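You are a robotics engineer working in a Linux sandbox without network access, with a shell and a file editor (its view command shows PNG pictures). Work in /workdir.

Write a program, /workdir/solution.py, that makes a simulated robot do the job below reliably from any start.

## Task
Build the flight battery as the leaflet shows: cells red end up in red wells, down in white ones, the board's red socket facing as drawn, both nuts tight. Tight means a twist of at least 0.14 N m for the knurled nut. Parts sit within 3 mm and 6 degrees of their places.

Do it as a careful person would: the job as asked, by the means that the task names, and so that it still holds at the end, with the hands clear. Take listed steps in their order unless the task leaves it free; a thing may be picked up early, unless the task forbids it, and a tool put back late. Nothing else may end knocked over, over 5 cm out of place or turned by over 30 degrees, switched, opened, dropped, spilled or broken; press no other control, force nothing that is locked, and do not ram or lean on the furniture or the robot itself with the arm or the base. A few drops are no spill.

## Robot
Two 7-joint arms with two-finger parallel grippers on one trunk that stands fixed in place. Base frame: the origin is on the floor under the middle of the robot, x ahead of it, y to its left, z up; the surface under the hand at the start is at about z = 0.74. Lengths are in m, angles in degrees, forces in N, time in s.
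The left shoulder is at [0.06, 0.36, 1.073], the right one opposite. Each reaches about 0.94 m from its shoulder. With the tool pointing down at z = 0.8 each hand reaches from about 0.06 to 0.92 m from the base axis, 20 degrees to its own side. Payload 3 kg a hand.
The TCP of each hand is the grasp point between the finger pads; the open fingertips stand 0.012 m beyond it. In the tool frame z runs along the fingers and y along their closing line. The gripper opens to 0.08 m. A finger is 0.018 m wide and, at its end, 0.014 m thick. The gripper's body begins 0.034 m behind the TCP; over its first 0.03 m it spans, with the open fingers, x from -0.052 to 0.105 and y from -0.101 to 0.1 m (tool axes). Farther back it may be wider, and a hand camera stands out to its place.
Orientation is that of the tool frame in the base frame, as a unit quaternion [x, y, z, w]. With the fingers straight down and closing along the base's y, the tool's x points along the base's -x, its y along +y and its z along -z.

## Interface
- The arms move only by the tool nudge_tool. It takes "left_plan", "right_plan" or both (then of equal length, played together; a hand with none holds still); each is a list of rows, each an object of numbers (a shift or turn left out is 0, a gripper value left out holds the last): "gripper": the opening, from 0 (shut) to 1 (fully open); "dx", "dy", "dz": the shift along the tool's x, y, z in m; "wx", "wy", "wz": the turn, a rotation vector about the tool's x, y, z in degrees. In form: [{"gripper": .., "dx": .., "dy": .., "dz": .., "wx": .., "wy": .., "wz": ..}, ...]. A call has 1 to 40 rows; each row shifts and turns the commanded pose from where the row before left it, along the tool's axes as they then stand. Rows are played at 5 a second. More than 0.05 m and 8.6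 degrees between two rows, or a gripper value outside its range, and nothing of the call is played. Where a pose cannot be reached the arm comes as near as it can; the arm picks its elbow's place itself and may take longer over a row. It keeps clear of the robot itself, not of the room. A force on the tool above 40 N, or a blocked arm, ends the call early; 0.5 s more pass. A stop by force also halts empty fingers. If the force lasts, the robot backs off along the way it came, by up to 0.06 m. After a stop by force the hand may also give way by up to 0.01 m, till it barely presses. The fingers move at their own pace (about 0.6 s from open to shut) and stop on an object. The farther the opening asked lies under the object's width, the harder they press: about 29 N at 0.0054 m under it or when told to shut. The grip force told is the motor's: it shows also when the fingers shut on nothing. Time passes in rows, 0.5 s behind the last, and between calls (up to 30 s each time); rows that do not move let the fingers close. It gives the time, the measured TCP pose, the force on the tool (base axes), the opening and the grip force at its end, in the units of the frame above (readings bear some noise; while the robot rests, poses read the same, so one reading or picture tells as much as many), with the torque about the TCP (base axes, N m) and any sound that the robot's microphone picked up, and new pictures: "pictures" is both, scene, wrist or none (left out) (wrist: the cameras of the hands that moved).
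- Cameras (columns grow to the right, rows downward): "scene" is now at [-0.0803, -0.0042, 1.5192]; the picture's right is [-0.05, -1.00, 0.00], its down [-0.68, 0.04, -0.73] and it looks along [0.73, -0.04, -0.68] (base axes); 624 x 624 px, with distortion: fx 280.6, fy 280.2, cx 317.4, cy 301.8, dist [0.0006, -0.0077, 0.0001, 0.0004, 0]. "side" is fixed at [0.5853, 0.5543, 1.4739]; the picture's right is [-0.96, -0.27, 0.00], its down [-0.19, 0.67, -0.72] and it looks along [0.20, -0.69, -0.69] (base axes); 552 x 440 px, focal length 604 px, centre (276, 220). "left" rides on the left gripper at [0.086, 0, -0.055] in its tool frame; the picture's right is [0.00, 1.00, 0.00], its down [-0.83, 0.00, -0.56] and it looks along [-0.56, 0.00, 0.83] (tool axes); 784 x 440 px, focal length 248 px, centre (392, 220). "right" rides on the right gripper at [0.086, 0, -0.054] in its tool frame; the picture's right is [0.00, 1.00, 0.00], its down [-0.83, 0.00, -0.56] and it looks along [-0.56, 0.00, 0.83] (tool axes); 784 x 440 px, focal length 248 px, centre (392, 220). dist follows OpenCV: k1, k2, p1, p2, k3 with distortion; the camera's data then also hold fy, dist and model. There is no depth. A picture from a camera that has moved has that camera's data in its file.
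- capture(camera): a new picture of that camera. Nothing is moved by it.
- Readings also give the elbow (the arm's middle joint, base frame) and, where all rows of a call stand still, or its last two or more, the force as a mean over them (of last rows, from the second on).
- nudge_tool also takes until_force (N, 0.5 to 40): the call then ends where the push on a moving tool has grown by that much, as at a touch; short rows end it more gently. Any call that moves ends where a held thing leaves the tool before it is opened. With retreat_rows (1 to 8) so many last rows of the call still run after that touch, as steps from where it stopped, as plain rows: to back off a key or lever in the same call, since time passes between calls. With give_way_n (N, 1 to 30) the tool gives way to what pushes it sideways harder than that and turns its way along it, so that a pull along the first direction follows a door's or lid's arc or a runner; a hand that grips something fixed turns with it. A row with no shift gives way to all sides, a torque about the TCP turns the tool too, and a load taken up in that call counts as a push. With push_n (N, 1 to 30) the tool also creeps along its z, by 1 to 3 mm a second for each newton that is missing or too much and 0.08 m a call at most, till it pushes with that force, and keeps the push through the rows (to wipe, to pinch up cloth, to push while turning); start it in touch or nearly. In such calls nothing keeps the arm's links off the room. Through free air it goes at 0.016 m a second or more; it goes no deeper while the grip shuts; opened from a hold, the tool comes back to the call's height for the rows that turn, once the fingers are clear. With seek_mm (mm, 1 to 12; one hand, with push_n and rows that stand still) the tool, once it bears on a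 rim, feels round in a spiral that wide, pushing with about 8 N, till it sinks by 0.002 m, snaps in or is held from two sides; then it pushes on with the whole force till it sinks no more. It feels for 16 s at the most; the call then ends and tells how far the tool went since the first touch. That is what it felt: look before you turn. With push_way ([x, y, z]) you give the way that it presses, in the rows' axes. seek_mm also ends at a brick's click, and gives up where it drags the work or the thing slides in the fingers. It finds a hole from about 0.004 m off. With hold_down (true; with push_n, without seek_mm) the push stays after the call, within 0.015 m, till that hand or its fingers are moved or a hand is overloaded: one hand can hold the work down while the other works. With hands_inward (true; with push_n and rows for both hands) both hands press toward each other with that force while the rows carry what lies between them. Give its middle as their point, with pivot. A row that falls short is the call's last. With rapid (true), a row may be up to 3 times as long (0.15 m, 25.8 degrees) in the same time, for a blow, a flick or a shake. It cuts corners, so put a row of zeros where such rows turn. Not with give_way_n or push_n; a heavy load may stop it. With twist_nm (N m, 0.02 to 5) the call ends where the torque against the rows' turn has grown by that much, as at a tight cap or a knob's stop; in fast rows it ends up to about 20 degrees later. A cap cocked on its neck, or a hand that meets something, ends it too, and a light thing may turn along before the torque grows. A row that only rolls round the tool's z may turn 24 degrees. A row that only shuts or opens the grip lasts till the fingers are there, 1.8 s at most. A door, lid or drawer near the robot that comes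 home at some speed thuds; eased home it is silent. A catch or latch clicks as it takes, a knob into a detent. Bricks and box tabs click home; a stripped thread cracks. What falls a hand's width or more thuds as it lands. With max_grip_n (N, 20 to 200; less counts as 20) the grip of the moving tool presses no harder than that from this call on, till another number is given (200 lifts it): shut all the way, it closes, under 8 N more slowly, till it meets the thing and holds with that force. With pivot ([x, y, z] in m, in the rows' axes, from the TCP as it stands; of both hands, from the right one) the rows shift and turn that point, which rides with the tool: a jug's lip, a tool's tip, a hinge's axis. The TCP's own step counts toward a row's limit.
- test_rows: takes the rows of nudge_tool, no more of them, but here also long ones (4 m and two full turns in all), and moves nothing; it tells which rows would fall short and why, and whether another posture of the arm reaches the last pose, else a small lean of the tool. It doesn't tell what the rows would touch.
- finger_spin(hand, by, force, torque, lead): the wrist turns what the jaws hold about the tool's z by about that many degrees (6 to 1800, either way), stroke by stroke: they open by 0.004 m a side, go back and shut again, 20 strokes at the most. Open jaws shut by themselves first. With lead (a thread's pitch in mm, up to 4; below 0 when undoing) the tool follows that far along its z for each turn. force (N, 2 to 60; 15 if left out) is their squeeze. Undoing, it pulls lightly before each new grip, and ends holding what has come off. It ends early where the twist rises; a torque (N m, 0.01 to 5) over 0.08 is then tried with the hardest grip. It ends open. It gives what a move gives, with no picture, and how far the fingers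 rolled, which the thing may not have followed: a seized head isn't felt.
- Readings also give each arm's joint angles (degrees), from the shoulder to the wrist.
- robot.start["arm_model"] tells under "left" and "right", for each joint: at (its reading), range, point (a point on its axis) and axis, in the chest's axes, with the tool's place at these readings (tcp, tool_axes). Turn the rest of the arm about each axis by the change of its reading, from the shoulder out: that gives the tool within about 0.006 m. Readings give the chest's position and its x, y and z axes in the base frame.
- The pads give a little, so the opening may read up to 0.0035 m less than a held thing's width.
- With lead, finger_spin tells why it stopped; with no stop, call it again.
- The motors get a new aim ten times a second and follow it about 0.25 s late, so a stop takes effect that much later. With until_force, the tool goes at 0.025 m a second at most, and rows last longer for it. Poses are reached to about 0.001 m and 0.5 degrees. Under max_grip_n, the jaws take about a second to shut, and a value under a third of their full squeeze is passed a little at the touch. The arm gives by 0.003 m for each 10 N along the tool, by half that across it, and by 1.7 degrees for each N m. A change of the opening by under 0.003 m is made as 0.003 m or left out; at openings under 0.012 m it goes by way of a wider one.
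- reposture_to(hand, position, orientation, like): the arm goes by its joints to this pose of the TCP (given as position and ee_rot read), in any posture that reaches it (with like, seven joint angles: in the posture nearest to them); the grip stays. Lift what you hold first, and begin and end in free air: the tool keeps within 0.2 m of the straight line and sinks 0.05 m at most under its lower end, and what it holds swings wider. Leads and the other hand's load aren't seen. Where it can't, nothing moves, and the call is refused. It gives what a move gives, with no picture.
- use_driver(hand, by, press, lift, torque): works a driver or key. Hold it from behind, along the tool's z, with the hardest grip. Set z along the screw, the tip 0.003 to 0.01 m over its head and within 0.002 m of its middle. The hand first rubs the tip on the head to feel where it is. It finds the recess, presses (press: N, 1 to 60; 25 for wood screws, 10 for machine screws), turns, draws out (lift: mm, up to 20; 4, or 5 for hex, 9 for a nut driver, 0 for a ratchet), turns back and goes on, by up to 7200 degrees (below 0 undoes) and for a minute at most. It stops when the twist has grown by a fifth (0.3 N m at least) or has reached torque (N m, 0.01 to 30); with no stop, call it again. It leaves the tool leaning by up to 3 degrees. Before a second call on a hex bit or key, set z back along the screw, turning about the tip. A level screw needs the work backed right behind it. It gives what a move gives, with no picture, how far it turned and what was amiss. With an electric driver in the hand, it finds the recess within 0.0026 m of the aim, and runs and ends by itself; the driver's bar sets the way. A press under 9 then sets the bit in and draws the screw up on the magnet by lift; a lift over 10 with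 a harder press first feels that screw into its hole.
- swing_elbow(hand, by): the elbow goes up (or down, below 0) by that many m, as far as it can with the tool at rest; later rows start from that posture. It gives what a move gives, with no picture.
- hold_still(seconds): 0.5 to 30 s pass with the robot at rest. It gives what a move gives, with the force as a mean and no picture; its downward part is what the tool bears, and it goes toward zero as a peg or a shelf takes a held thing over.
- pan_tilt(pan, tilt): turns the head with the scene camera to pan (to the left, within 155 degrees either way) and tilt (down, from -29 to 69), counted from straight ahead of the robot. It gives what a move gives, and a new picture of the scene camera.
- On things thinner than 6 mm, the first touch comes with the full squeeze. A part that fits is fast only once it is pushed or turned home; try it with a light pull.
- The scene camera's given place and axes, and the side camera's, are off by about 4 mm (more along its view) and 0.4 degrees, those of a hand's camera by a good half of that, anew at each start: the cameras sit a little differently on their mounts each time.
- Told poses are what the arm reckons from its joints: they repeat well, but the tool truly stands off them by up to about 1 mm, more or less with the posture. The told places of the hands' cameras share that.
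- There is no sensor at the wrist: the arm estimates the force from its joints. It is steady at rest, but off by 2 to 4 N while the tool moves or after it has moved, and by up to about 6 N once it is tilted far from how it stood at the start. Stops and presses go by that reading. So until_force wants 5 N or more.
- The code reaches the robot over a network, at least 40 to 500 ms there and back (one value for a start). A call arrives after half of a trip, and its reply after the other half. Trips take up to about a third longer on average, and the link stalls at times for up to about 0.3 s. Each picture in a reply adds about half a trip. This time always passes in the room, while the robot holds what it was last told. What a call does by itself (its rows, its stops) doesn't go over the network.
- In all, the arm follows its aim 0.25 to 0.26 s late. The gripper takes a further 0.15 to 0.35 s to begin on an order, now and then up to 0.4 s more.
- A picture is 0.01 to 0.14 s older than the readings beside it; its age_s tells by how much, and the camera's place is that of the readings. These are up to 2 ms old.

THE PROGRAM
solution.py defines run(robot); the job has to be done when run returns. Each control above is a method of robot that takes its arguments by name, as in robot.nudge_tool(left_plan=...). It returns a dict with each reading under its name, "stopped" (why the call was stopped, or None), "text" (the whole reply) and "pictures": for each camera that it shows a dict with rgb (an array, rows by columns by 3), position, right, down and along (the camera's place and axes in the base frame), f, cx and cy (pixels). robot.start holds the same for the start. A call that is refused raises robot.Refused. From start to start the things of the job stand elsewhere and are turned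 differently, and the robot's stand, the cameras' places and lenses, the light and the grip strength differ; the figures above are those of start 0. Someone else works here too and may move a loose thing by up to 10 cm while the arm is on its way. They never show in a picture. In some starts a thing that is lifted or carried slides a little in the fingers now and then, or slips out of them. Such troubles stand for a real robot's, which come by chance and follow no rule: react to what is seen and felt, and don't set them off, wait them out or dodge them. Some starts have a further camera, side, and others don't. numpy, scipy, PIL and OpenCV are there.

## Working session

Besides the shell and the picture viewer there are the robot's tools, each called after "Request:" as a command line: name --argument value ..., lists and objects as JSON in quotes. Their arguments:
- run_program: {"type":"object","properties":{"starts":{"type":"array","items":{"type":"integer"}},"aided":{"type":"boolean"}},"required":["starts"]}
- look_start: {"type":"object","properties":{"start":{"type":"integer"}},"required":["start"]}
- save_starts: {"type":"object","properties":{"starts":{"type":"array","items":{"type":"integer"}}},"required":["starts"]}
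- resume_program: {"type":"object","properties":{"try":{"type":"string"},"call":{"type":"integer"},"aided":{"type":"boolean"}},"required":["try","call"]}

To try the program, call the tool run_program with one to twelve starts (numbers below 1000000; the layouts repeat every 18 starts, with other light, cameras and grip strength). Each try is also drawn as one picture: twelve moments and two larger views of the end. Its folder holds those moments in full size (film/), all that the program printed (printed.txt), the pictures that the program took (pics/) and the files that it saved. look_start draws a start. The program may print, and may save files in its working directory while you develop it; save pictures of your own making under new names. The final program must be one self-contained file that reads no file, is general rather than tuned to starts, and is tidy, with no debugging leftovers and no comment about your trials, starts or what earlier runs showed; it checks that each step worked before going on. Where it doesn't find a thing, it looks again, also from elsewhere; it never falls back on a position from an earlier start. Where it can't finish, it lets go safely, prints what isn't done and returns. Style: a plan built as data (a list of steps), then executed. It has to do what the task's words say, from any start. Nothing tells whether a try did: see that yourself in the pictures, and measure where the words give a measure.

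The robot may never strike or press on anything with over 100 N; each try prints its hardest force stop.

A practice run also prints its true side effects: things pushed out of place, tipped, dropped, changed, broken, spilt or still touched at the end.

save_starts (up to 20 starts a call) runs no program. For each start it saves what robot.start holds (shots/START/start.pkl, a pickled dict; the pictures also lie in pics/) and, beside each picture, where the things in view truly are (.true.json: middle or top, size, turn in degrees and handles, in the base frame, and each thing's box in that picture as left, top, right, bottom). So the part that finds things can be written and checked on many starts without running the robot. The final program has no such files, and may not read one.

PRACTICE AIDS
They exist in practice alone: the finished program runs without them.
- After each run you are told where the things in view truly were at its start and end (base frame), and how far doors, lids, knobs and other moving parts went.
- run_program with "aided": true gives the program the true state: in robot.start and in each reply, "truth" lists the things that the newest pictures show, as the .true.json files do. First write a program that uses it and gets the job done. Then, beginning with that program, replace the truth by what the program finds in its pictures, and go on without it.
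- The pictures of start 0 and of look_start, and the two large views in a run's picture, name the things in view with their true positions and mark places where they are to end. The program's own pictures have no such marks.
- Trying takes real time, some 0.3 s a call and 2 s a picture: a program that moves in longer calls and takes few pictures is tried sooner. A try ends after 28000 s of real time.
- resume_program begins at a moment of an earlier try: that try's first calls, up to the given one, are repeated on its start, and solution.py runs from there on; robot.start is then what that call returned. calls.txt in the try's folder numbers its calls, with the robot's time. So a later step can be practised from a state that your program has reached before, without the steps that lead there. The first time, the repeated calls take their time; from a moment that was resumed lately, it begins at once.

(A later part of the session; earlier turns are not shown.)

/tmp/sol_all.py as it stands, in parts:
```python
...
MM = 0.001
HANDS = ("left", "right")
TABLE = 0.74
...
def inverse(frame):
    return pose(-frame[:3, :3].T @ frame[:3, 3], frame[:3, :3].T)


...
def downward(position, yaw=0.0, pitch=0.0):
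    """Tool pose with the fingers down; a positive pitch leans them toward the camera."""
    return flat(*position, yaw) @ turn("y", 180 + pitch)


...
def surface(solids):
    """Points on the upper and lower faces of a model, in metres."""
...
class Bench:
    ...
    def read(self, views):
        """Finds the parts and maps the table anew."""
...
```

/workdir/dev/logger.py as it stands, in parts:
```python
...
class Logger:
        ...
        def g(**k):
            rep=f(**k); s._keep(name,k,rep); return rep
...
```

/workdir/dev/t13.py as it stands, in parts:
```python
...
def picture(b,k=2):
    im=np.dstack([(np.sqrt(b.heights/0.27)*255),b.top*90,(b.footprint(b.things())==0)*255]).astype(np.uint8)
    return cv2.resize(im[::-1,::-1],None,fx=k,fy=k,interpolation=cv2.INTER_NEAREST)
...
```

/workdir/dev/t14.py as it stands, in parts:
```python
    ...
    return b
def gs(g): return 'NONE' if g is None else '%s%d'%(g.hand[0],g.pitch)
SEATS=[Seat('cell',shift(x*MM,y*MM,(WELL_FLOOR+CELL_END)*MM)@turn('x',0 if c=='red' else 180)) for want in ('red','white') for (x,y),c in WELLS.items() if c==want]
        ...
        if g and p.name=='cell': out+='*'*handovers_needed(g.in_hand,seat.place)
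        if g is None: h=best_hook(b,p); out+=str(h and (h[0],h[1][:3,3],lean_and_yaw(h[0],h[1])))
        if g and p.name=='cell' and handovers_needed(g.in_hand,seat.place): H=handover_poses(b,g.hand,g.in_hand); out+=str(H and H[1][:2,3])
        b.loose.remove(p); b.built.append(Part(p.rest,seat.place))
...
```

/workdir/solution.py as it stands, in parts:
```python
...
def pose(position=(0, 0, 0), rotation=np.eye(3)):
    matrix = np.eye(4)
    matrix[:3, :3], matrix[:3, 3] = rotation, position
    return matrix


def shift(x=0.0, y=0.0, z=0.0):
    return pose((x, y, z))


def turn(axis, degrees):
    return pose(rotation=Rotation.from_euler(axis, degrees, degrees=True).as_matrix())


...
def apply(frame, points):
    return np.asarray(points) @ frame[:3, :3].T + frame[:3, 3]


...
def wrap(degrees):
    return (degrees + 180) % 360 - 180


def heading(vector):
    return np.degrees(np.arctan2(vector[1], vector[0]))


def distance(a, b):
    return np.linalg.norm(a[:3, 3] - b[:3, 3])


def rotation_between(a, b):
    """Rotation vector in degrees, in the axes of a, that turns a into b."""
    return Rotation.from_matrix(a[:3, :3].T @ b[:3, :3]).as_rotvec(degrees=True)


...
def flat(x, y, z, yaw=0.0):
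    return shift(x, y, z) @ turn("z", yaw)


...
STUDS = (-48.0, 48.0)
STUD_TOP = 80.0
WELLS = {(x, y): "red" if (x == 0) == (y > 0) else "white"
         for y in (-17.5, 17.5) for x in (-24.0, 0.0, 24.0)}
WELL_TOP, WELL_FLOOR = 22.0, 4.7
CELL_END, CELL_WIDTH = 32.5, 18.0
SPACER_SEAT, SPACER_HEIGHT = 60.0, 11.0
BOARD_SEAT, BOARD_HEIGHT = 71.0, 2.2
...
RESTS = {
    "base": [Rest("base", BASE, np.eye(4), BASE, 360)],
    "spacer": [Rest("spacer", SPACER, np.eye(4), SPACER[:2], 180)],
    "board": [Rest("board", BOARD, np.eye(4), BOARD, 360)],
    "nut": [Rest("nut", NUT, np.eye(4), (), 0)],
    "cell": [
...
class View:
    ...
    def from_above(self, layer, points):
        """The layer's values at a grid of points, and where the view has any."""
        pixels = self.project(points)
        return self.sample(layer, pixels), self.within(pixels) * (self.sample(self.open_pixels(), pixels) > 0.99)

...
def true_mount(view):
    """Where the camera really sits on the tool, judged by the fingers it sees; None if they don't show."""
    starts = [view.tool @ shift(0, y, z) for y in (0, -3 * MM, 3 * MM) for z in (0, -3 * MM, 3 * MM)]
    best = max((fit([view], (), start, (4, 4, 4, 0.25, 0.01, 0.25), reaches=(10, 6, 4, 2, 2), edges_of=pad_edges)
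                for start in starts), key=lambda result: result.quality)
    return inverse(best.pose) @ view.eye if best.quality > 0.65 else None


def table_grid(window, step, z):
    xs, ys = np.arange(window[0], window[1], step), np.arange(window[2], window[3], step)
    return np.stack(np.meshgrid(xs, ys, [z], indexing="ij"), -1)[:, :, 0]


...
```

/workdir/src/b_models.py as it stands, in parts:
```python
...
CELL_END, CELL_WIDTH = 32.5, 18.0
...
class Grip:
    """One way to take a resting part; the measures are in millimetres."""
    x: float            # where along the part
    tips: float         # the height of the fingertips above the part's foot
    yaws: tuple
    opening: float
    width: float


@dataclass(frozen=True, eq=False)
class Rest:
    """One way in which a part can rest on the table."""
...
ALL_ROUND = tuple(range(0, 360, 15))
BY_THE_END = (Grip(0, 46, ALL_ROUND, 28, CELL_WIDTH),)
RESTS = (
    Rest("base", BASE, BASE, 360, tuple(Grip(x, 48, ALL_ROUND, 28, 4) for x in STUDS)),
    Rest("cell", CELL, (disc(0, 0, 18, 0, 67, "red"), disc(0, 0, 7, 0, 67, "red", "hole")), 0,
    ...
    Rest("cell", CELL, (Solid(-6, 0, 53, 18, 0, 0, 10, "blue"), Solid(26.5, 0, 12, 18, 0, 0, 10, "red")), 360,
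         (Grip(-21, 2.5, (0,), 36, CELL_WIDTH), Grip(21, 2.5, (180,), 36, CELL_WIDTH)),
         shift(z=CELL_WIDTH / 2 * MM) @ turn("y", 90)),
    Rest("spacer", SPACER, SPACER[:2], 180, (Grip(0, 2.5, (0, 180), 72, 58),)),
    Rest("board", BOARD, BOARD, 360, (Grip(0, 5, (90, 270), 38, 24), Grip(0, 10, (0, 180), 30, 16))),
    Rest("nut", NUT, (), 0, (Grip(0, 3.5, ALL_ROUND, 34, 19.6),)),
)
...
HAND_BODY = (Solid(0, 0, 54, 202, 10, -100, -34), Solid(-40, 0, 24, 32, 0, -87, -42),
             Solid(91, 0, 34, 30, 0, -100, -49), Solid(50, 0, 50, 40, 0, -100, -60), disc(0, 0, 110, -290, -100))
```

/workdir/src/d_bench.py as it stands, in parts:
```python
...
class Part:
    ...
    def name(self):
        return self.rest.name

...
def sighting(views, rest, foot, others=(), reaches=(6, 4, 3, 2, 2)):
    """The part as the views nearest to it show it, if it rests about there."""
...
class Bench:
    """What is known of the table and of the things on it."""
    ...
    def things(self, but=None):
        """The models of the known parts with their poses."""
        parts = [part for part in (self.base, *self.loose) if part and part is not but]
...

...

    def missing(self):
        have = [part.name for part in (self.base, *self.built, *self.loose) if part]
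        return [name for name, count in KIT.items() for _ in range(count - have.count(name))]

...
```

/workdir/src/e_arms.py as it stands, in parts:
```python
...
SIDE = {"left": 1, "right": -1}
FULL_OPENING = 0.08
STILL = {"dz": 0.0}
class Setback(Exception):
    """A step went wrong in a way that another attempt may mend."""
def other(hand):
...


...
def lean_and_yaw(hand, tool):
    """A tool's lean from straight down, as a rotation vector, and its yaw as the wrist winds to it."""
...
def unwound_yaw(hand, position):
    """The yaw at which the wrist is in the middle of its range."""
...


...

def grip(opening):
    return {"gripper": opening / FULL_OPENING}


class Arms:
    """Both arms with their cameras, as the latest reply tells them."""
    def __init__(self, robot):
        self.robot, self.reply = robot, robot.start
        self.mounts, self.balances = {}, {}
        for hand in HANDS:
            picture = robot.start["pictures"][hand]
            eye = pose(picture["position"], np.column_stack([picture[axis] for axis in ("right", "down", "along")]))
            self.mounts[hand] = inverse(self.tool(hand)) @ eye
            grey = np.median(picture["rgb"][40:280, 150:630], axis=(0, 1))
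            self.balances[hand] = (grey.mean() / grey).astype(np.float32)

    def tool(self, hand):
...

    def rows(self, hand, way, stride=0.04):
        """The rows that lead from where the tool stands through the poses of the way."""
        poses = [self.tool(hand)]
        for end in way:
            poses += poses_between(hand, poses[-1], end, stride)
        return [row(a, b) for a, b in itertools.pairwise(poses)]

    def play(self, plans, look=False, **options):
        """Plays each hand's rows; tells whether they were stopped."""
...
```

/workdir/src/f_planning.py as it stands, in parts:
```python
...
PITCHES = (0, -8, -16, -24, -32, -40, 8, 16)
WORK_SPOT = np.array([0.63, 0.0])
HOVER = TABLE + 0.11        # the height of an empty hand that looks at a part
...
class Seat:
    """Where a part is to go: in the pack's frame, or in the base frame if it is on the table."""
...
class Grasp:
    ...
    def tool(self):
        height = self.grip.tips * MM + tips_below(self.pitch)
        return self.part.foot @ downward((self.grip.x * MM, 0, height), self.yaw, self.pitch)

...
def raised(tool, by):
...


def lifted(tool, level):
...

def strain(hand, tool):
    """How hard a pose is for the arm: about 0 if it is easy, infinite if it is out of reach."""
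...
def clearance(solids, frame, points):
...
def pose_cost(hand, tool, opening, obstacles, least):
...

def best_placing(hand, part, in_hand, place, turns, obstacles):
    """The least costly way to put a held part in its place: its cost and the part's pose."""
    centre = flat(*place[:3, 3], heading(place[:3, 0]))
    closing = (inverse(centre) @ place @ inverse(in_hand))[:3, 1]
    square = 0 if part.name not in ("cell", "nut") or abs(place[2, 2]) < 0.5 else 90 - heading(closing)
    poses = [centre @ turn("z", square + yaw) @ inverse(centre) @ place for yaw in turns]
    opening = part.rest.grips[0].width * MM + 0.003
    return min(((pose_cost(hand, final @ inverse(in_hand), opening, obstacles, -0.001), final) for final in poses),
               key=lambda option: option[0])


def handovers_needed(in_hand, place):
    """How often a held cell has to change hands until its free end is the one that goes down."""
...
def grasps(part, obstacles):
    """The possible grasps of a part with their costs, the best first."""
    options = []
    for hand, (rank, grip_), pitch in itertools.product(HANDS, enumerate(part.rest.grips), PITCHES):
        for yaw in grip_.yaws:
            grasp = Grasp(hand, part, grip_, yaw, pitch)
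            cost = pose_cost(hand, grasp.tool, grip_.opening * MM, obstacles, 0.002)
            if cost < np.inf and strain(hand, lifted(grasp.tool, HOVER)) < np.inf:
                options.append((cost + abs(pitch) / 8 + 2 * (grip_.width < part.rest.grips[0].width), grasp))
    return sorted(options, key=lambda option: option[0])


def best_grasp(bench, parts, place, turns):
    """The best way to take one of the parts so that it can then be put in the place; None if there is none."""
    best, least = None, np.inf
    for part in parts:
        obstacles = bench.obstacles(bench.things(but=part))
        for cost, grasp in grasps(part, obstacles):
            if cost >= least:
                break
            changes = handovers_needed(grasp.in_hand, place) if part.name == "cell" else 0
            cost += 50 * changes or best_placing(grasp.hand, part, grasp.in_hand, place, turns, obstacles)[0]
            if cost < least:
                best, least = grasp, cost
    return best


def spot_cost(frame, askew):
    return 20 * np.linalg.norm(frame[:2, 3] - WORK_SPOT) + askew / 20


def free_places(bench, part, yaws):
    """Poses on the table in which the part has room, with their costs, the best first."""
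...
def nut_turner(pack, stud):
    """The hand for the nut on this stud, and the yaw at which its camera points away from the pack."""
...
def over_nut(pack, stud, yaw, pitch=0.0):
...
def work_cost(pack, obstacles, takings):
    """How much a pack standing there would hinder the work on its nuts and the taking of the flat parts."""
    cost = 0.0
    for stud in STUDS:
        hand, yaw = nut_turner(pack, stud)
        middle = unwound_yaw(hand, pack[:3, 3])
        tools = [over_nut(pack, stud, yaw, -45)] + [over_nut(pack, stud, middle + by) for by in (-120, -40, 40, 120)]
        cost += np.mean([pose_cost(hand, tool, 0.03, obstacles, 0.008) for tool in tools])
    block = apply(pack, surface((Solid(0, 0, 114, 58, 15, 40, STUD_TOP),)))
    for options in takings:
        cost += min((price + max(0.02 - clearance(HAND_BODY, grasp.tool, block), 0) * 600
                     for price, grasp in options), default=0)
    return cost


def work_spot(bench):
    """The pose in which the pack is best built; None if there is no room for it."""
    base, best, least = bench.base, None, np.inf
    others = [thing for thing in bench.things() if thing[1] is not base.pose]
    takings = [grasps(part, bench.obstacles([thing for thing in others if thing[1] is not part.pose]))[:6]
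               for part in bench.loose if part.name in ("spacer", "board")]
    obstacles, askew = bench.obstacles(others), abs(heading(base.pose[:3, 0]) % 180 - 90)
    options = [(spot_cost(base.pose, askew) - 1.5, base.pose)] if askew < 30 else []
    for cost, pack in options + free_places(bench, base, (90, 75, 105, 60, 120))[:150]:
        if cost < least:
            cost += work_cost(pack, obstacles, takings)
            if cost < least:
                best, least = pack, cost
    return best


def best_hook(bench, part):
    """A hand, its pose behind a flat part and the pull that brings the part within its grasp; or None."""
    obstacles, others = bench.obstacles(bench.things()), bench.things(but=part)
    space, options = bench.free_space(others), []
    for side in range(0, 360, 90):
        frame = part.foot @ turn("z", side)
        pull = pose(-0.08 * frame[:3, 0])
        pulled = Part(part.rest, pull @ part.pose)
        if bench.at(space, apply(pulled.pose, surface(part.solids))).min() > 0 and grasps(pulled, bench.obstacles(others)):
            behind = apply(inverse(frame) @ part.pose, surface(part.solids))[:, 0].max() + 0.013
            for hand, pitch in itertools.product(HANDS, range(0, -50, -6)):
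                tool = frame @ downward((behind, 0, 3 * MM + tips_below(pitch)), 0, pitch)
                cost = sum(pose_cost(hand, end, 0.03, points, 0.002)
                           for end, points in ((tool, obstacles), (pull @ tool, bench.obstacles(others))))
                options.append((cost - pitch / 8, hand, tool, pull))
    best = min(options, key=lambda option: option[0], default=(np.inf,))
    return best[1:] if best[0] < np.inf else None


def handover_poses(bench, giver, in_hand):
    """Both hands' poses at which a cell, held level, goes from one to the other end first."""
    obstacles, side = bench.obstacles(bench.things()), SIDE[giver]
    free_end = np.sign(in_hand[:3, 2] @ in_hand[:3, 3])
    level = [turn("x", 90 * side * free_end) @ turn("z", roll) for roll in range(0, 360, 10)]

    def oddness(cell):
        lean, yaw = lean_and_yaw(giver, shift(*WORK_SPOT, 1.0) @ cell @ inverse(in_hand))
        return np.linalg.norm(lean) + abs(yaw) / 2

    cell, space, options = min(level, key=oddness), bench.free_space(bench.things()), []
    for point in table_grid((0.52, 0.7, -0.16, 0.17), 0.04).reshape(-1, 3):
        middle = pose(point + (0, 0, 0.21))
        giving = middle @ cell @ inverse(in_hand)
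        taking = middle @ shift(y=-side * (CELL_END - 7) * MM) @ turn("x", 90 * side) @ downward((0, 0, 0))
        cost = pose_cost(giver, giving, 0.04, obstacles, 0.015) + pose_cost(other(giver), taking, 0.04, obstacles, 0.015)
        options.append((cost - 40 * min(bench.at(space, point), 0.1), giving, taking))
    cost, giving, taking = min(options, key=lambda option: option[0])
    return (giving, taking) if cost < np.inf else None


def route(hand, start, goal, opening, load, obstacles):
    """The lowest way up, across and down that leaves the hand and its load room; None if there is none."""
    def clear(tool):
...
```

```bash
cd /workdir; python3 - <<'E'
s=open('src/f_planning.py').read()
a=s.index('def best_hook'); b=s.index('def handover_poses')
s=s[:a]+s[b:]
s=s.replace('downward((self.grip.x * MM, 0, height), self.yaw, self.pitch)','downward((self.grip.x * MM, self.grip.y * MM, height), self.yaw, self.pitch)')
s=s.replace('''    for hand, (rank, grip_), pitch in itertools.product(HANDS, enumerate(part.rest.grips), PITCHES):
        for yaw in grip_.yaws:
            grasp = Grasp(hand, part, grip_, yaw, pitch)
            cost = pose_cost(hand, grasp.tool, grip_.opening * MM, obstacles, 0.002)
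            if cost < np.inf and strain(hand, lifted(grasp.tool, HOVER)) < np.inf:
                options.append((cost + abs(pitch) / 8 + 2 * (grip_.width < part.rest.grips[0].width), grasp))''','''    for hand, grip, pitch in itertools.product(HANDS, part.rest.grips, PITCHES):
        for yaw in grip.yaws:
            grasp = Grasp(hand, part, grip, yaw, pitch)
            cost = pose_cost(hand, grasp.tool, grip.opening * MM, obstacles, 0.002)
            if cost < np.inf and strain(hand, lifted(grasp.tool, HOVER)) < np.inf:
                options.append((cost + abs(pitch) / 8 + grip.cost, grasp))''')
s=s.replace('''def best_placing(hand, part, in_hand, place, turns, obstacles):''','''def best_placing(hand, part, in_hand, width, place, turns, obstacles):''')
s=s.replace('''    opening = part.rest.grips[0].width * MM + 0.003
    return min(((pose_cost(hand, final @ inverse(in_hand), opening, obstacles, -0.001), final) for final in poses),
               key=lambda option: option[0])''','''    return min(((pose_cost(hand, final @ inverse(in_hand), width + 0.003, obstacles, -0.001), final)
                for final in poses), key=lambda option: option[0])''')
s=s.replace('''            cost += 50 * changes or best_placing(grasp.hand, part, grasp.in_hand, place, turns, obstacles)[0]''','''            cost += 50 * changes or best_placing(grasp.hand, part, grasp.in_hand, grasp.grip.width * MM,
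                                                 place, turns, obstacles)[0]''')
s=s.replace('''        cost += min((price + max(0.02 - clearance(HAND_BODY, grasp.tool, block), 0) * 600
                     for price, grasp in options), default=0)
''','''        least = options[0][0] + 20
        for price, grasp in options:
            if price < least:
                least = min(least, price + max(0.025 - clearance(HAND_BODY, grasp.tool, block), 0) * 400)
        cost += least - options[0][0]
''')
s=s.replace('''if thing[1] is not part.pose]))[:6]
               for part in bench.loose if part.name in ("spacer", "board")]''','''if thing[1] is not part.pose]))[:20]
               for part in bench.loose if part.name != "cell"]''')
s=s.replace("cost += work_cost(pack, obstacles, takings)","cost += work_cost(pack, obstacles, filter(None, takings))")
open('src/f_planning.py','w').write(s)
s=open('src/b_models.py').read()
s=s.replace('''    x: float            # where along the part
    tips: float         # the height of the fingertips above the part's foot
    yaws: tuple
    opening: float
    width: float
''','''    tips: float         # the height of the fingertips above the part's foot
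    yaws: tuple
    opening: float
    width: float
    x: float = 0.0
    y: float = 0.0
    cost: float = 0.0
''')
s=s.replace('(Grip(0, 46, ALL_ROUND, 28, CELL_WIDTH),)','(Grip(46, ALL_ROUND, 28, CELL_WIDTH),)')
s=s.replace('Grip(x, 48, ALL_ROUND, 28, 4)','Grip(48, ALL_ROUND, 28, 4, x)')
s=s.replace('(Grip(-21, 2.5, (0,), 36, CELL_WIDTH), Grip(21, 2.5, (180,), 36, CELL_WIDTH))','(Grip(2.5, (0,), 36, CELL_WIDTH, -21), Grip(2.5, (180,), 36, CELL_WIDTH, 21))')
s=s.replace('''180, (Grip(0, 2.5, (0, 180), 72, 58),)),''','''180,
         (Grip(2.5, (0, 180), 72, 58), Grip(2, (90,), 80, 72, 0, -24.5, 6), Grip(2, (270,), 80, 72, 0, 24.5, 6))),''')
s=s.replace('(Grip(0, 5, (90, 270), 38, 24), Grip(0, 10, (0, 180), 30, 16))','(Grip(5, (90, 270), 38, 24), Grip(10, (0, 180), 30, 16, cost=3))')
s=s.replace('Grip(0, 3.5, ALL_ROUND, 34, 19.6)','Grip(3.5, ALL_ROUND, 34, 19.6)')
open('src/b_models.py','w').write(s)
s=open('src/e_arms.py').read()
s=s.replace('def grip(opening):','def jaws(opening):')
open('src/e_arms.py','w').write(s)
s=open('dev/t14.py').read()
s=s.replace("        if g is None: h=best_hook(b,p); out+=str(h and (h[0],h[1][:3,3],lean_and_yaw(h[0],h[1])))\n","").replace("'%s%d'%(g.hand[0],g.pitch)","'%s%d%s'%(g.hand[0],g.pitch,'!' if g.grip.cost else '')")
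open('dev/t14.py','w').write(s)
E
cd dev; python3 t14.py
```

```text
0 spot 0.780 -0.015 90 cost 0.0 3.3s l-8 | r-8 | l-16 | r-8 | r-16 | l-8 | l0*[ 0.6  -0.07] | r-24 | r8 | r0 | l-8 13s
1 spot 0.630 0.000 90 cost 0.0 0.7s r0 | l0 | l0 | l0 | l0 | l-8 | l-8*[0.64 0.13] | r0 | r0 | r0 | r0 9s
2 spot 0.630 0.000 90 cost 0.0 0.8s r0 | l0 | l0 | l0 | l0 | l-8 | l-16*[0.64 0.13] | r-16 | r0 | r0 | r0 6s
3 spot 0.630 0.135 90 cost 0.0 2.8s r0 | l0 | l0 | l0 | l0 | l-8 | l-8*[ 0.64 -0.11] | r0 | l0 | r0 | r-8 8s
4 spot 0.585 0.000 90 cost 0.0 1.1s l0 | r0 | r0 | l0 | r0 | r0 | l0*[0.68 0.13] | r0 | r0 | r0 | r0 14s
5 spot 0.720 0.135 90 cost 0.0 2.4s l0 | l0 | l0 | l0 | l0 | l-8 | l-8*[0.64 0.01] | l0 | l16 | l0 | l0 7s
6 spot 0.735 -0.030 90 cost 0.0 0.9s l0 | l-8 | l0 | l0 | l0 | l0 | l0*[ 0.64 -0.19] | r0 | r0 | r0 | l0 7s
7 spot 0.735 0.015 90 cost 0.0 1.3s r0 | l-8 | l0 | l0 | l0 | l0 | l0*[0.6  0.01] | r0 | r0 | r0 | r-8 11s
8 spot 0.630 0.000 90 cost 0.0 0.6s l0 | l0 | l0 | l0 | l0 | l0 | l0*[0.64 0.13] | l0 | r-8 | r0 | r0 6s
9 spot 0.630 0.000 90 cost 0.0 0.6s r0 | l0 | l0 | l0 | l0 | l0 | l-8*[0.64 0.09] | r0 | r0 | r0 | r0 6s
10 spot 0.735 0.090 105 cost 0.0 2.9s l0 | l0 | l0 | l0 | l0 | l0 | l0*[0.64 0.01] | l-8 | r-16 | l0 | l0 8s
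11 spot 0.630 0.135 90 cost 0.0 1.6s l0 | l0 | l0 | l-8 | l0 | l-16 | l-24*[ 0.6  -0.11] | r-16 | l0 | l0 | l-8 5s
12 spot 0.603 -0.044 -93 cost 0.0 0.4s stay | l0 | l0 | l0 | l0 | l0 | l0*[0.6  0.05] | r0 | r0 | r0 | r0 8s
13 spot 0.720 -0.090 90 cost 0.0 1.6s l-16 | l-24 | l-8 | l0 | r-16 | l-8 | l0*[0.6  0.01] | r-8 | r0 | r0 | r0 8s
14 spot 0.630 -0.015 90 cost 0.0 0.5s r0 | l0 | l0 | l0 | l0 | l0 | l0*[ 0.64 -0.19] | r-8 | r-16 | r0 | r0 9s
15 spot 0.630 0.075 90 cost 0.0 1.2s l0 | l0 | l0 | l0 | l0 | l0 | l0*[ 0.68 -0.07] | l-24 | r0 | r0 | r0 8s
16 spot 0.540 -0.030 90 cost 0.0 0.6s r0 | l0 | l0 | l0 | l0 | l0 | l0*[ 0.64 -0.19] | r-24! | l0 | r0 | r0 13s
17 spot 0.765 0.000 90 cost 0.0 1.4s l0 | l-16 | l-8 | l0 | l-8 | l-16 | l-8*[ 0.6  -0.15] | l0 | r8 | r0 | r-16 5s
```

```bash
cd /workdir; python3 - <<'E'
s=open('src/f_planning.py').read()
s=s.replace("    return 20 * np.linalg.norm(frame[:2, 3] - WORK_SPOT) + askew / 20","    return 20 * np.linalg.norm(frame[:2, 3] - WORK_SPOT) + 80 * max(frame[0, 3] - 0.71, 0) + askew / 20")
open('src/f_planning.py','w').write(s)
E
cat > src/g_job.py <<'E'


# --------------------------------------------------------------------- job

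SURVEYS = (((0.53, 0.2, 1.08, -10), (0.70, 0.18, 1.08, -5), (0.58, 0.32, 1.07, 0)),
           ((0.50, 0.14, 1.05, 5), (0.62, 0.15, 1.06, 10), (0.72, 0.30, 1.07, 5)))
TOUCH = 7.0         # newtons
THREAD_PITCH = 0.0007
TIGHT_GRIP = 25     # newtons; the pads slip on a nut at about 0.24 N m then


class Job:
    """The actions that the plan is made of."""

    def __init__(self, robot):
        self.arms, self.bench = Arms(robot), Bench()
        self.held = dict.fromkeys(HANDS)
        self.wound = dict.fromkeys(STUDS, 0.0)

    # ---- moving

    def move(self, hand, *way, stride=0.04, opening=None, **options):
        rows = self.arms.rows(hand, way, stride)
        if opening is not None:
            rows[0] |= jaws(opening)
        stopped = self.arms.play({hand: rows}, **options)
        self.check_hold(hand)
        if stopped and "until_force" not in options:
            raise Setback(f"the {hand} arm was stopped: {self.arms.reply['stopped']}")
        return stopped

    def check_hold(self, hand):
        part = self.held[hand]
        if part and self.arms.opening(hand) < min(grip.width for grip in part.rest.grips) * MM / 2:
            self.held[hand] = None
            raise Setback(f"the {part.name} slipped out of the {hand} hand")

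    def set_jaws(self, hand, opening):
        self.arms.play({hand: [jaws(opening)]})

    def travel(self, hand, goal, opening=None, **options):
        """Goes up, across and down to the goal, clear of all that is known."""
        width = max(opening or 0, self.arms.opening(hand))
        way = route(hand, self.arms.tool(hand), goal, width, self.held[hand], self.bench.obstacles(self.bench.things()))
        if way is None:
            raise Setback(f"no clear way for the {hand} hand")
        if opening is not None:
            self.move(hand, way.pop(0))
        self.move(hand, *way, opening=opening, **options)

    def park(self, hand):
        goal = downward((0.45, 0.42 * SIDE[hand], 1.07))
        if distance(self.arms.tool(hand), goal) > 0.02:
            self.travel(hand, goal)

    def view(self, hand):
        view, part = self.arms.view(hand), self.held[hand]
        if part:
            view.in_front.append((part.solids, view.tool @ part.pose))
        return view

    # ---- looking

    def look_around(self, stops):
        views = []
        for x, y, z, pitch in stops:
            goals = {hand: downward((x, y * SIDE[hand], z), 0, pitch) for hand in HANDS}
            plans = {hand: self.arms.rows(hand, [lifted(self.arms.tool(hand), z), goals[hand]]) for hand in HANDS}
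            for rows in plans.values():
                rows[-1] |= jaws(FULL_OPENING)
            if self.arms.play({hand: rows + [STILL] * 2 for hand, rows in plans.items()}, look=True):
                raise Setback(f"the arms were stopped: {self.arms.reply['stopped']}")
            self.arms.calibrate()
            views += [self.arms.view(hand) for hand in HANDS]
        return views

    def survey(self):
        """Finds all parts, from further places if one is missing."""
        views = []
        for stops in SURVEYS:
            views += self.look_around(stops)
            self.bench.read(views)
            if not self.bench.missing():
                return
        if not self.bench.base:
            raise Setback("the base is nowhere to be seen")

    def locate(self, part, view):
        """Corrects the pose of a resting part by a close view."""
        others = self.bench.things(but=part)
        foot = flat(*part.foot[:2, 3], TABLE, heading(part.foot[:3, 0]))
        seen = max((sighting([view], part.rest, shift(x, y) @ foot, others, (9, 6, 4, 2, 2))
                    for x, y in ((0, 0), (4 * MM, 0), (-4 * MM, 0), (0, 4 * MM), (0, -4 * MM))),
                   key=lambda result: result.quality)
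        if seen.quality < 0.45:
            raise Setback(f"the {part.name} is not where it was")
        part.pose = seen.pose

    def measure(self, hand):
        """Corrects how the held part sits in the hand by the latest picture."""
        view, part = self.arms.view(hand), self.held[hand]
        spread = {"nut": (2, 2, 0.3, 0.3, 0.3, 0.01), "cell": (2, 2, 2, 2, 2, 0.01)}.get(part.name, (2,) * 6)
        result = fit([view], part.solids, view.tool @ part.pose, spread, self.bench.things(), (9, 6, 4, 2, 2))
        if result.quality < 0.4:
            raise Setback(f"the {part.name} has shifted in the {hand} hand")
        part.pose = inverse(view.tool) @ result.pose

    # ---- handling

    def pick(self, grasp):
        hand, part, opening = grasp.hand, grasp.part, grasp.grip.opening * MM
        self.park(other(hand))
        self.travel(hand, lifted(grasp.tool, max(HOVER, grasp.tool[2, 3] + 0.05)), opening, look=True)
        self.locate(part, self.view(hand))
        level = self.arms.tool(hand)[2, 3]
        self.move(hand, lifted(grasp.tool, level))
        if self.move(hand, grasp.tool, stride=0.005, until_force=TOUCH + 2):
            raise Setback(f"the fingers met something on their way to the {part.name}")
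        self.set_jaws(hand, 0)
        if abs(self.arms.opening(hand) - grasp.grip.width * MM) > 0.003:
            self.set_jaws(hand, opening)
            raise Setback(f"the fingers missed the {part.name}")
        self.take(hand, part, grasp.tool)

    def take(self, hand, part, tool):
        """Notes a part as held; the fingers have drawn it to their middle along their closing line."""
        now = self.arms.tool(hand)
        part.pose = shift(y=-apply(inverse(now), tool[:3, 3])[1]) @ inverse(now) @ part.pose
        self.held[hand] = part
        self.bench.remove(part)

    def release(self, hand):
        """Lets go and rises clear; gives the part, with its pose in the base frame."""
        part, self.held[hand] = self.held[hand], None
        part.pose = self.arms.tool(hand) @ part.pose
        self.set_jaws(hand, min(self.arms.opening(hand) + 0.0045, FULL_OPENING))
        return part

    def rise(self, hand, **options):
        tool = self.arms.tool(hand)
        self.move(hand, lifted(tool, max(HOVER, tool[2, 3] + 0.035)), stride=0.015, **options)

    def set_down(self, hand, places, turns):
        """Puts the held part on the table, in the first of the places that the hand can serve."""
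        part, obstacles = self.held[hand], self.bench.obstacles(self.bench.things())
        for place in places:
            cost, final = best_placing(hand, part, part.pose, self.arms.opening(hand), place, turns, obstacles)
            if cost < np.inf:
                goal = final @ inverse(part.pose)
                self.travel(hand, raised(goal, 0.025))
                self.move(hand, raised(goal, -0.006), stride=0.004, until_force=TOUCH)
                self.bench.add(self.release(hand))
                self.rise(hand)
                return
        raise Setback(f"no room to set the {part.name} down")

    def hand_over(self, giver):
        """Passes the held cell to the other hand, which takes it by its free end."""
        taker, cell = other(giver), self.held[giver]
        poses = handover_poses(self.bench, giver, cell.pose)
        if poses is None:
            raise Setback("no room to turn the cell over")
        giving, taking = poses
        self.travel(giver, giving, look=True)
        self.measure(giver)
        frame = self.arms.tool(giver) @ cell.pose
        free_end = np.sign(cell.pose[:3, 2] @ cell.pose[:3, 3])
        taking[:3, 3] = apply(frame, (0, 0, free_end * (CELL_END - 7) * MM))
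        self.travel(taker, taking @ shift(z=-0.07), 0.04, look=False)
        self.check_hold(giver)
        if self.move(taker, taking, stride=0.005, until_force=TOUCH + 2):
            self.move(taker, taking @ shift(z=-0.07))
            raise Setback("the fingers met something on their way to the cell")
        self.set_jaws(taker, 0)
        if abs(self.arms.opening(taker) - CELL_WIDTH * MM) > 0.003:
            self.move(taker, taking @ shift(z=-0.07), opening=0.04)
            raise Setback("the fingers missed the cell")
        self.held[giver], cell.pose = None, frame
        self.take(taker, cell, taking)
        self.set_jaws(giver, 0.04)
        self.move(giver, self.arms.tool(giver) @ shift(z=-0.07), stride=0.02)
        self.park(giver)
        return taker

    def insert(self, hand, seat):
        """Lowers the held part onto its seat, aiming by the hand's camera."""
        part, base = self.held[hand], self.bench.base
        cost, final = best_placing(hand, part, part.pose, self.arms.opening(hand), base.pose @ seat.place,
                                   seat.turns, self.bench.obstacles(self.bench.things()))
        if cost == np.inf:
            raise Setback(f"the {hand} hand can't put the {part.name} in as it holds it")
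        place = inverse(base.pose) @ final

        def above(height):
            return raised(base.pose @ place @ inverse(part.pose), height)

        def look_again():
            self.measure(hand)
            self.locate(base, self.view(hand))

        over_studs = (STUD_TOP + 14) * MM - apply(place, surface(part.solids))[:, 2].min()
        self.travel(hand, above(over_studs), look=True)
        look_again()
        self.move(hand, above(over_studs))
        for _ in range(4):
            self.move(hand, above(seat.entry * MM + 0.006), stride=0.005, until_force=TOUCH + 2, look=True)
            look_again()
            self.move(hand, above(seat.entry * MM + 0.003), above(-0.003), stride=0.003, until_force=TOUCH, look=True)
            look_again()
            if self.arms.tool(hand)[2, 3] - above(0)[2, 3] < 0.0015:
                return place
        raise Setback(f"the {part.name} doesn't go home")

    def build_in(self, hand, place):
        part = self.release(hand)
        part.pose = place
        self.bench.built.append(part)
        self.rise(hand, look=True)
        self.locate(self.bench.base, self.view(hand))

    # ---- the nuts

    def turn_rows(self, degrees, lead=THREAD_PITCH):
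        count = int(np.ceil(abs(degrees) / 23))
        return [{"wz": degrees / count, "dz": lead * degrees / count / 360}] * count

    def run_down(self, stud, degrees):
        """Turns a nut down its stud in long strokes."""
        base = self.bench.base
        hand, _ = nut_turner(base.pose, stud)
        self.park(other(hand))

        def start():
            return over_nut(base.pose, stud, unwound_yaw(hand, apply(base.pose, (stud * MM, 0, 0))) + 135)

        self.travel(hand, raised(start(), 0.035), 0.03, look=True)
        self.locate(base, self.view(hand))
        self.move(hand, raised(start(), 0.035))
        if self.move(hand, raised(start(), 0.002), stride=0.004, until_force=TOUCH + 2):
            raise Setback("the fingers met something on their way to the nut")
        while self.wound[stud] < degrees:
            self.move(hand, raised(start(), 0.002), start())
            self.set_jaws(hand, 0)
            if abs(self.arms.opening(hand) - 0.0196) > 0.003:
                raise Setback("the fingers missed the nut")
            self.arms.play({hand: self.turn_rows(270) + [STILL, jaws(0.03)] + self.turn_rows(-270, 0)})
            self.wound[stud] += 270
        self.rise(hand, look=True)
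        self.locate(base, self.view(hand))

    def tighten(self, stud):
        """Turns a nut until the pads slip on it, while the other hand holds the pack by the other nut."""
        base = self.bench.base
        hand, yaw = nut_turner(base.pose, stud)
        holder = other(hand)
        self.park(hand)
        for mine, x, pitch, twist in ((holder, -stud, -45, 180), (hand, stud, 0, 32)):
            def goal():
                return over_nut(base.pose, x, nut_turner(base.pose, stud)[1] + twist, pitch)

            self.travel(mine, raised(goal(), 0.035), 0.034, look=True)
            if mine == holder:
                self.locate(base, self.view(mine))
            self.move(mine, raised(goal(), 0.035))
            if self.move(mine, goal(), stride=0.004, until_force=TOUCH + 2):
                raise Setback("the fingers met something on their way to the nut")
            self.arms.play({mine: [jaws(0)]}, max_grip_n=TIGHT_GRIP)
            if abs(self.arms.opening(mine) - 0.0196) > 0.003:
                raise Setback("the fingers missed the nut")
        start, stops = self.arms.tool(hand), []
        while sum(stops[-4:]) < 3:
            if len(stops) == 40:
                raise Setback("the nut doesn't come tight")
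            stops.append(self.arms.play({hand: self.turn_rows(64)}, twist_nm=0.25))
            self.set_jaws(hand, 0.028)
            self.arms.play({hand: self.arms.rows(hand, [start]) + [STILL, jaws(0)]})
        for _ in range(4):
            self.arms.play({hand: self.turn_rows(64) + [STILL, jaws(0.028)]})
            self.arms.play({hand: self.arms.rows(hand, [start]) + [STILL, jaws(0)]})
        for mine in (hand, holder):
            self.set_jaws(mine, 0.034)
            self.rise(mine)
            self.park(mine)

    # ---- the steps

    def set_up_base(self):
        """Moves the base to where both hands can work on it."""
        base, spot = self.bench.base, work_spot(self.bench)
        if spot is None:
            raise Setback("no room to work on the base")
        if spot is not base.pose:
            grasp = best_grasp(self.bench, [base], spot, (0, 180))
            if grasp is None:
                raise Setback("the base can't be taken")
            self.pick(grasp)
            self.set_down(grasp.hand, [spot], (0, 180))
            self.move(grasp.hand, raised(self.arms.tool(grasp.hand), 0.02), look=True)
            self.locate(base, self.view(grasp.hand))

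    def mount(self, seat):
        """Fetches a part and puts it on its seat."""
        parts = [part for part in self.bench.loose if part.name == seat.name]
        grasp = best_grasp(self.bench, parts, self.bench.base.pose @ seat.place, seat.turns)
        if grasp is None:
            raise Setback(f"no {seat.name} can be taken")
        hand = grasp.hand
        self.pick(grasp)
        while seat.name == "cell" and handovers_needed(self.held[hand].pose, seat.place):
            hand = self.hand_over(hand)
        self.build_in(hand, self.insert(hand, seat))

    def stand_clear(self):
        for hand in HANDS:
            self.park(hand)

    def recover(self):
        """Puts down what is held and looks at the table anew."""
        for hand in sorted(HANDS, key=lambda hand: self.held[hand] is not None):
            part = self.held[hand]
            if part:
                part.rest = max((rest for rest in RESTS if rest.name == part.name),
                                key=lambda rest: -(part.pose @ inverse(rest.lie))[2, 2])
                places = [place for _, place in free_places(self.bench, part, (90,))]
                self.set_down(hand, places[:40], ALL_ROUND[::2] if part.name in ("cell", "nut") else (0, 180))
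            self.park(hand)
        self.survey()
E
cat > src/h_plan.py <<'E'


# -------------------------------------------------------------------- plan

@dataclass(frozen=True)
class Step:
    name: str
    action: object
    arguments: tuple = ()


def cell_step(x, y):
    way_up = "up" if WELLS[x, y] == "red" else "down"
    place = shift(x * MM, y * MM, (WELL_FLOOR + CELL_END) * MM) @ turn("x", 0 if way_up == "up" else 180)
    return Step(f"cell red end {way_up} in the well at ({x:g}, {y:g})", Job.mount,
                (Seat("cell", place, entry=WELL_TOP - WELL_FLOOR),))


PLAN = [
    Step("find the parts", Job.survey),
    Step("set up the base", Job.set_up_base),
    *(cell_step(*well) for colour in ("red", "white") for well in WELLS if WELLS[well] == colour),
    Step("spacer", Job.mount, (Seat("spacer", shift(z=SPACER_SEAT * MM), entry=STUD_TOP - SPACER_SEAT),)),
    Step("board", Job.mount, (Seat("board", shift(z=BOARD_SEAT * MM), (0,), STUD_TOP - BOARD_SEAT),)),
    *(step for number, stud in enumerate(STUDS, 1) for step in (
        Step(f"nut {number} on its stud", Job.mount, (Seat("nut", shift(stud * MM, 0, 77.5 * MM), (0, 90, 180, 270), 2.5),)),
        Step(f"run nut {number} down", Job.run_down, (stud, 1620)))),
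    *(Step(f"tighten nut {number}", Job.tighten, (stud,)) for number, stud in enumerate(STUDS, 1)),
    Step("hands clear", Job.stand_clear),
]
ATTEMPTS = 3


def carry_out(job, step):
    for attempt in range(ATTEMPTS):
        try:
            if attempt:
                job.recover()
            step.action(job, *step.arguments)
            return True
        except (Setback, job.arms.robot.Refused) as trouble:
            print(f"{step.name}: {trouble}")
    return False


def run(robot):
    job = Job(robot)
    for number, step in enumerate(PLAN):
        if not carry_out(job, step):
            print("Not done:", "; ".join(step.name for step in PLAN[number:]))
            return
    print("The flight battery is built.")
E
python3 - <<'E'
s=open('/workdir/src/e_arms.py').read()
s=s.replace('''        self.mounts, self.balances = {}, {}
''','''        self.mounts, self.balances, self.calibrated = {}, {}, set()
''')
s=s.replace('''            grey = np.median(picture["rgb"][40:280, 150:630], axis=(0, 1))
            self.balances[hand] = (grey.mean() / grey).astype(np.float32)
''','''            self.balances[hand] = np.ones(3)
''')
s=s.replace('''    def rows(self, hand, way''','''    def calibrate(self):
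        """Learns from the latest pictures where the cameras really sit and what they make of the grey table."""
        for hand in set(HANDS) - self.calibrated:
            view = self.view(hand)
            colours, known = view.from_above(view.rgb, table_grid((0.58, 0.82, -0.3, 0.2), 0.01))
            grey = np.median(colours[known > 0], axis=0)
            self.balances[hand] *= grey.mean() / grey
            mount = true_mount(view)
            if mount is not None:
                self.mounts[hand] = mount
                self.calibrated.add(hand)

    def rows(self, hand, way''')
open('/workdir/src/e_arms.py','w').write(s)
s=open('/workdir/src/d_bench.py').read()
s=s.replace('''    def missing(self):''','''    def add(self, part):
        if part.name == "base":
            self.base = part
        else:
            self.loose.append(part)

    def remove(self, part):
        self.loose = [rest for rest in self.loose if rest is not part]
        if part is self.base:
            self.base = None

    def missing(self):''')
open('/workdir/src/d_bench.py','w').write(s)
E
cat > dev/wrap.py <<'E'


# ---- dev wrapper
import pickle as _pk, time as _time, traceback as _tb, copy as _copy
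np.set_printoptions(suppress=True,precision=1,linewidth=200)
_notes=[]
def _show(T): return '%s y%.1f t%s'%(T[:3,3]*1000,heading(T[:3,0]),np.degrees(T[:2,2]))
class _Logger:
    def __init__(s,robot):
        s._r=robot; s.start=robot.start; s.Refused=robot.Refused; s.log=[]; s._keep('start',{},robot.start)
    def _keep(s,name,k,rep):
        e={a:b for a,b in rep.items() if a not in('pictures','arm_model')}
        e['pictures']={c:{a:b for a,b in p.items() if a!='rgb'} for c,p in rep.get('pictures',{}).items()}
        e['call']=name; e['args']=k; s.log.append(e)
        extra=[l for l in rep.get('text','').split('\n') if l and not l.startswith(('left_','right_','t:','chest','head','right joints','left joints','pictures','stopped in row'))]
        if extra and name!='start': _note('   text',' / '.join(extra)[:300])
    def __getattr__(s,name):
        f=getattr(s._r,name)
        def g(**k):
            rep=f(**k); s._keep(name,k,rep); return rep
        return g
_L=[None]
def _note(*a): _notes.append('%4d '%(len(_L[0].log)-1 if _L[0] else 0)+' '.join(map(str,a)))
_NAME={'base':'pack base','spacer':'cell spacer','board':'contact board','nut':'knurled nut','cell':'flight cell'}
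def _truth(job,name,P):
    T=[t for t in job.arms.reply.get('truth',[]) if t['name']==_NAME[name]]
    if not T: return ''
    t=min(T,key=lambda t:np.linalg.norm(np.array(t['centre'])-P[:3,3]))
    return 'ERR %s foot %.1f yaw %s tilt %s'%((P[:2,3]-t['centre'][:2])*1000,(P[2,3]-t['foot_top_z'][0])*1000-(32.5 if name=='cell' else 0),t['yaw'],t['tilt'])
_states=[]
_fits=[]
_fit0=fit
def fit(*a,**k):
    r=_fit0(*a,**k); _fits.append(r); return r
def _wrap(name,after):
    f=getattr(Job,name)
    def g(self,*a,**k):
        _fits.clear()
        if name in('locate','measure'):
            part=a[0] if name=='locate' else self.held[a[0]]; before=part.pose.copy()
            _states.append(dict(i=len(_L[0].log)-1,kind=name,rest=RESTS.index(part.rest),before=before,things=[(RESTS.index([r for r in RESTS if r.solids is s][0]),p) for s,p in self.bench.things(but=part)],held={h:p and (RESTS.index(p.rest),p.pose) for h,p in self.held.items()},mounts=dict(self.arms.mounts),balances=dict(self.arms.balances)))
        else: before=None
        try: return f(self,*a,**k)
        finally:
            try: after(self,before,*a,**k)
            except Exception as e: _note('note failed',name,e)
    setattr(Job,name,g)
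def _q(): 
    b=max(_fits,key=lambda f:f.quality); return 'q%.2f n%d'%(b.quality,b.count)
_wrap('locate',lambda j,b,part,view:_note('  locate',part.name,_q(),_show(part.pose),'moved',(part.pose-b)[:3,3]*1000,_truth(j,part.name,part.pose)))
_wrap('measure',lambda j,b,hand:_note('  measure',hand[0],j.held[hand].name,_q(),j.held[hand].pose[:3,3]*1000,'moved',(j.held[hand].pose-b)[:3,3]*1000,rotation_between(b,j.held[hand].pose),'z %.1f'%((j.arms.tool(hand)@j.held[hand].pose)[2,3]*1000),_truth(j,j.held[hand].name,j.arms.tool(hand)@j.held[hand].pose)))
_wrap('pick',lambda j,b,g:_note(' pick',g.hand,g.part.name,'yaw',g.yaw,'pitch',g.pitch,'w %.1f'%(j.arms.opening(g.hand)*1000),'N',j.arms.reply[g.hand+'_grasp_force']))
_wrap('survey',lambda j,b:_note(' survey missing',j.bench.missing(),' '.join('%s%d(%.0f %.0f %.2f)'%(p.name[:2],RESTS.index(p.rest),*p.pose[:2,3]*1000,p.quality) for p in [j.bench.base]+j.bench.loose if p)))
def _mv(j,b,hand,*way,**k):
    if 'until_force' in k: _note('   guarded',hand[0],'stop' if j.arms.reply['stopped'] else 'free','off',(j.arms.tool(hand)-way[-1])[:3,3]*1000,'F',j.arms.reply[hand+'_contact_force'])
_wrap('move',_mv)
_carry=carry_out
def carry_out(job,step):
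    _note('STEP',step.name,'t',job.arms.reply['t'],'real %.0f'%(_time.time()-_t0))
    return _carry(job,step)
_print=print
def print(*a): _note('PRINT',*a); _print(len(_L[0].log)-1,*a)
_run=run
def run(robot):
    global _t0
    _t0=_time.time(); _L[0]=_Logger(robot)
    try: _run(_L[0])
    except Exception: _print(_tb.format_exc()[-900:])
    finally:
        _pk.dump(_L[0].log,open('log.pkl','wb')); _pk.dump(_states,open('states.pkl','wb')); open('notes.txt','w').write('\n'.join(_notes)+'\n')
E
cat > dev/build.sh <<'E'
#!/bin/sh
cd /workdir
if [ "$1" = final ]; then cat src/[a-z]_*.py > solution.py; else cat src/[a-z]_*.py dev/wrap.py > solution.py; fi
python3 -c "import solution"
E
chmod +x dev/build.sh; dev/build.sh
```

```text
(no output)
```

Request:
run_program --starts '[12]' --aided true

```text
start 12: the program ran to its end; ended at 804 s after 328 calls; force stops 0; side effects: none; picture: runs/018_start12/film.png
truly, at the start (base frame, m): pack base middle [0.603, -0.043, 0.78], turned -93.0 degrees; flight cell middle [0.663, 0.146, 0.776], turned -66.0 degrees; flight cell middle [0.679, 0.107, 0.776], turned -16.0 degrees; flight cell middle [0.701, 0.163, 0.776], turned 34.0 degrees; flight cell middle [0.718, 0.124, 0.776], turned 84.0 degrees; flight cell middle [0.739, 0.18, 0.776], turned 134.0 degrees; flight cell middle [0.756, 0.141, 0.776], turned -176.0 degrees; cell spacer middle [0.842, -0.338, 0.746], turned -89.0 degrees; contact board middle [0.782, -0.087, 0.748], turned -81.0 degrees; knurled nut middle [0.589, -0.287, 0.746], turned -150.0 degrees; knurled nut middle [0.674, -0.291, 0.746], turned 126.0 degrees; cell holder middle [0.709, 0.144, 0.748], turned -66.0 degrees
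truly, at the end (base frame, m): pack base middle [0.602, -0.046, 0.78], turned -95.0 degrees; flight cell middle [0.582, -0.068, 0.777], turned -106.0 degrees; flight cell middle [0.621, -0.023, 0.777], turned -7.0 degrees; flight cell middle [0.586, -0.02, 0.777], turned -44.0 degrees; flight cell middle [0.619, -0.047, 0.777], turned 6.0 degrees; flight cell middle [0.584, -0.044, 0.777], turned 141.0 degrees; flight cell middle [0.617, -0.071, 0.777], turned -161.0 degrees; cell spacer middle [0.601, -0.045, 0.806], turned -95.0 degrees; contact board middle [0.601, -0.045, 0.82], turned -95.0 degrees; knurled nut middle [0.597, -0.093, 0.82], turned -19.0 degrees; knurled nut middle [0.606, 0.002, 0.82], turned -8.0 degrees; receiver middle [0.72, -0.525, 0.767], turned -90.0 degrees; card holder middle [0.72, -0.525, 0.747], turned -90.0 degrees
46 cell red end down in the well at (0, -17.5): the cell has shifted in the left hand
82 cell red end down in the well at (-24, 17.5): the cell doesn't go home
328 The flight battery is built.
```

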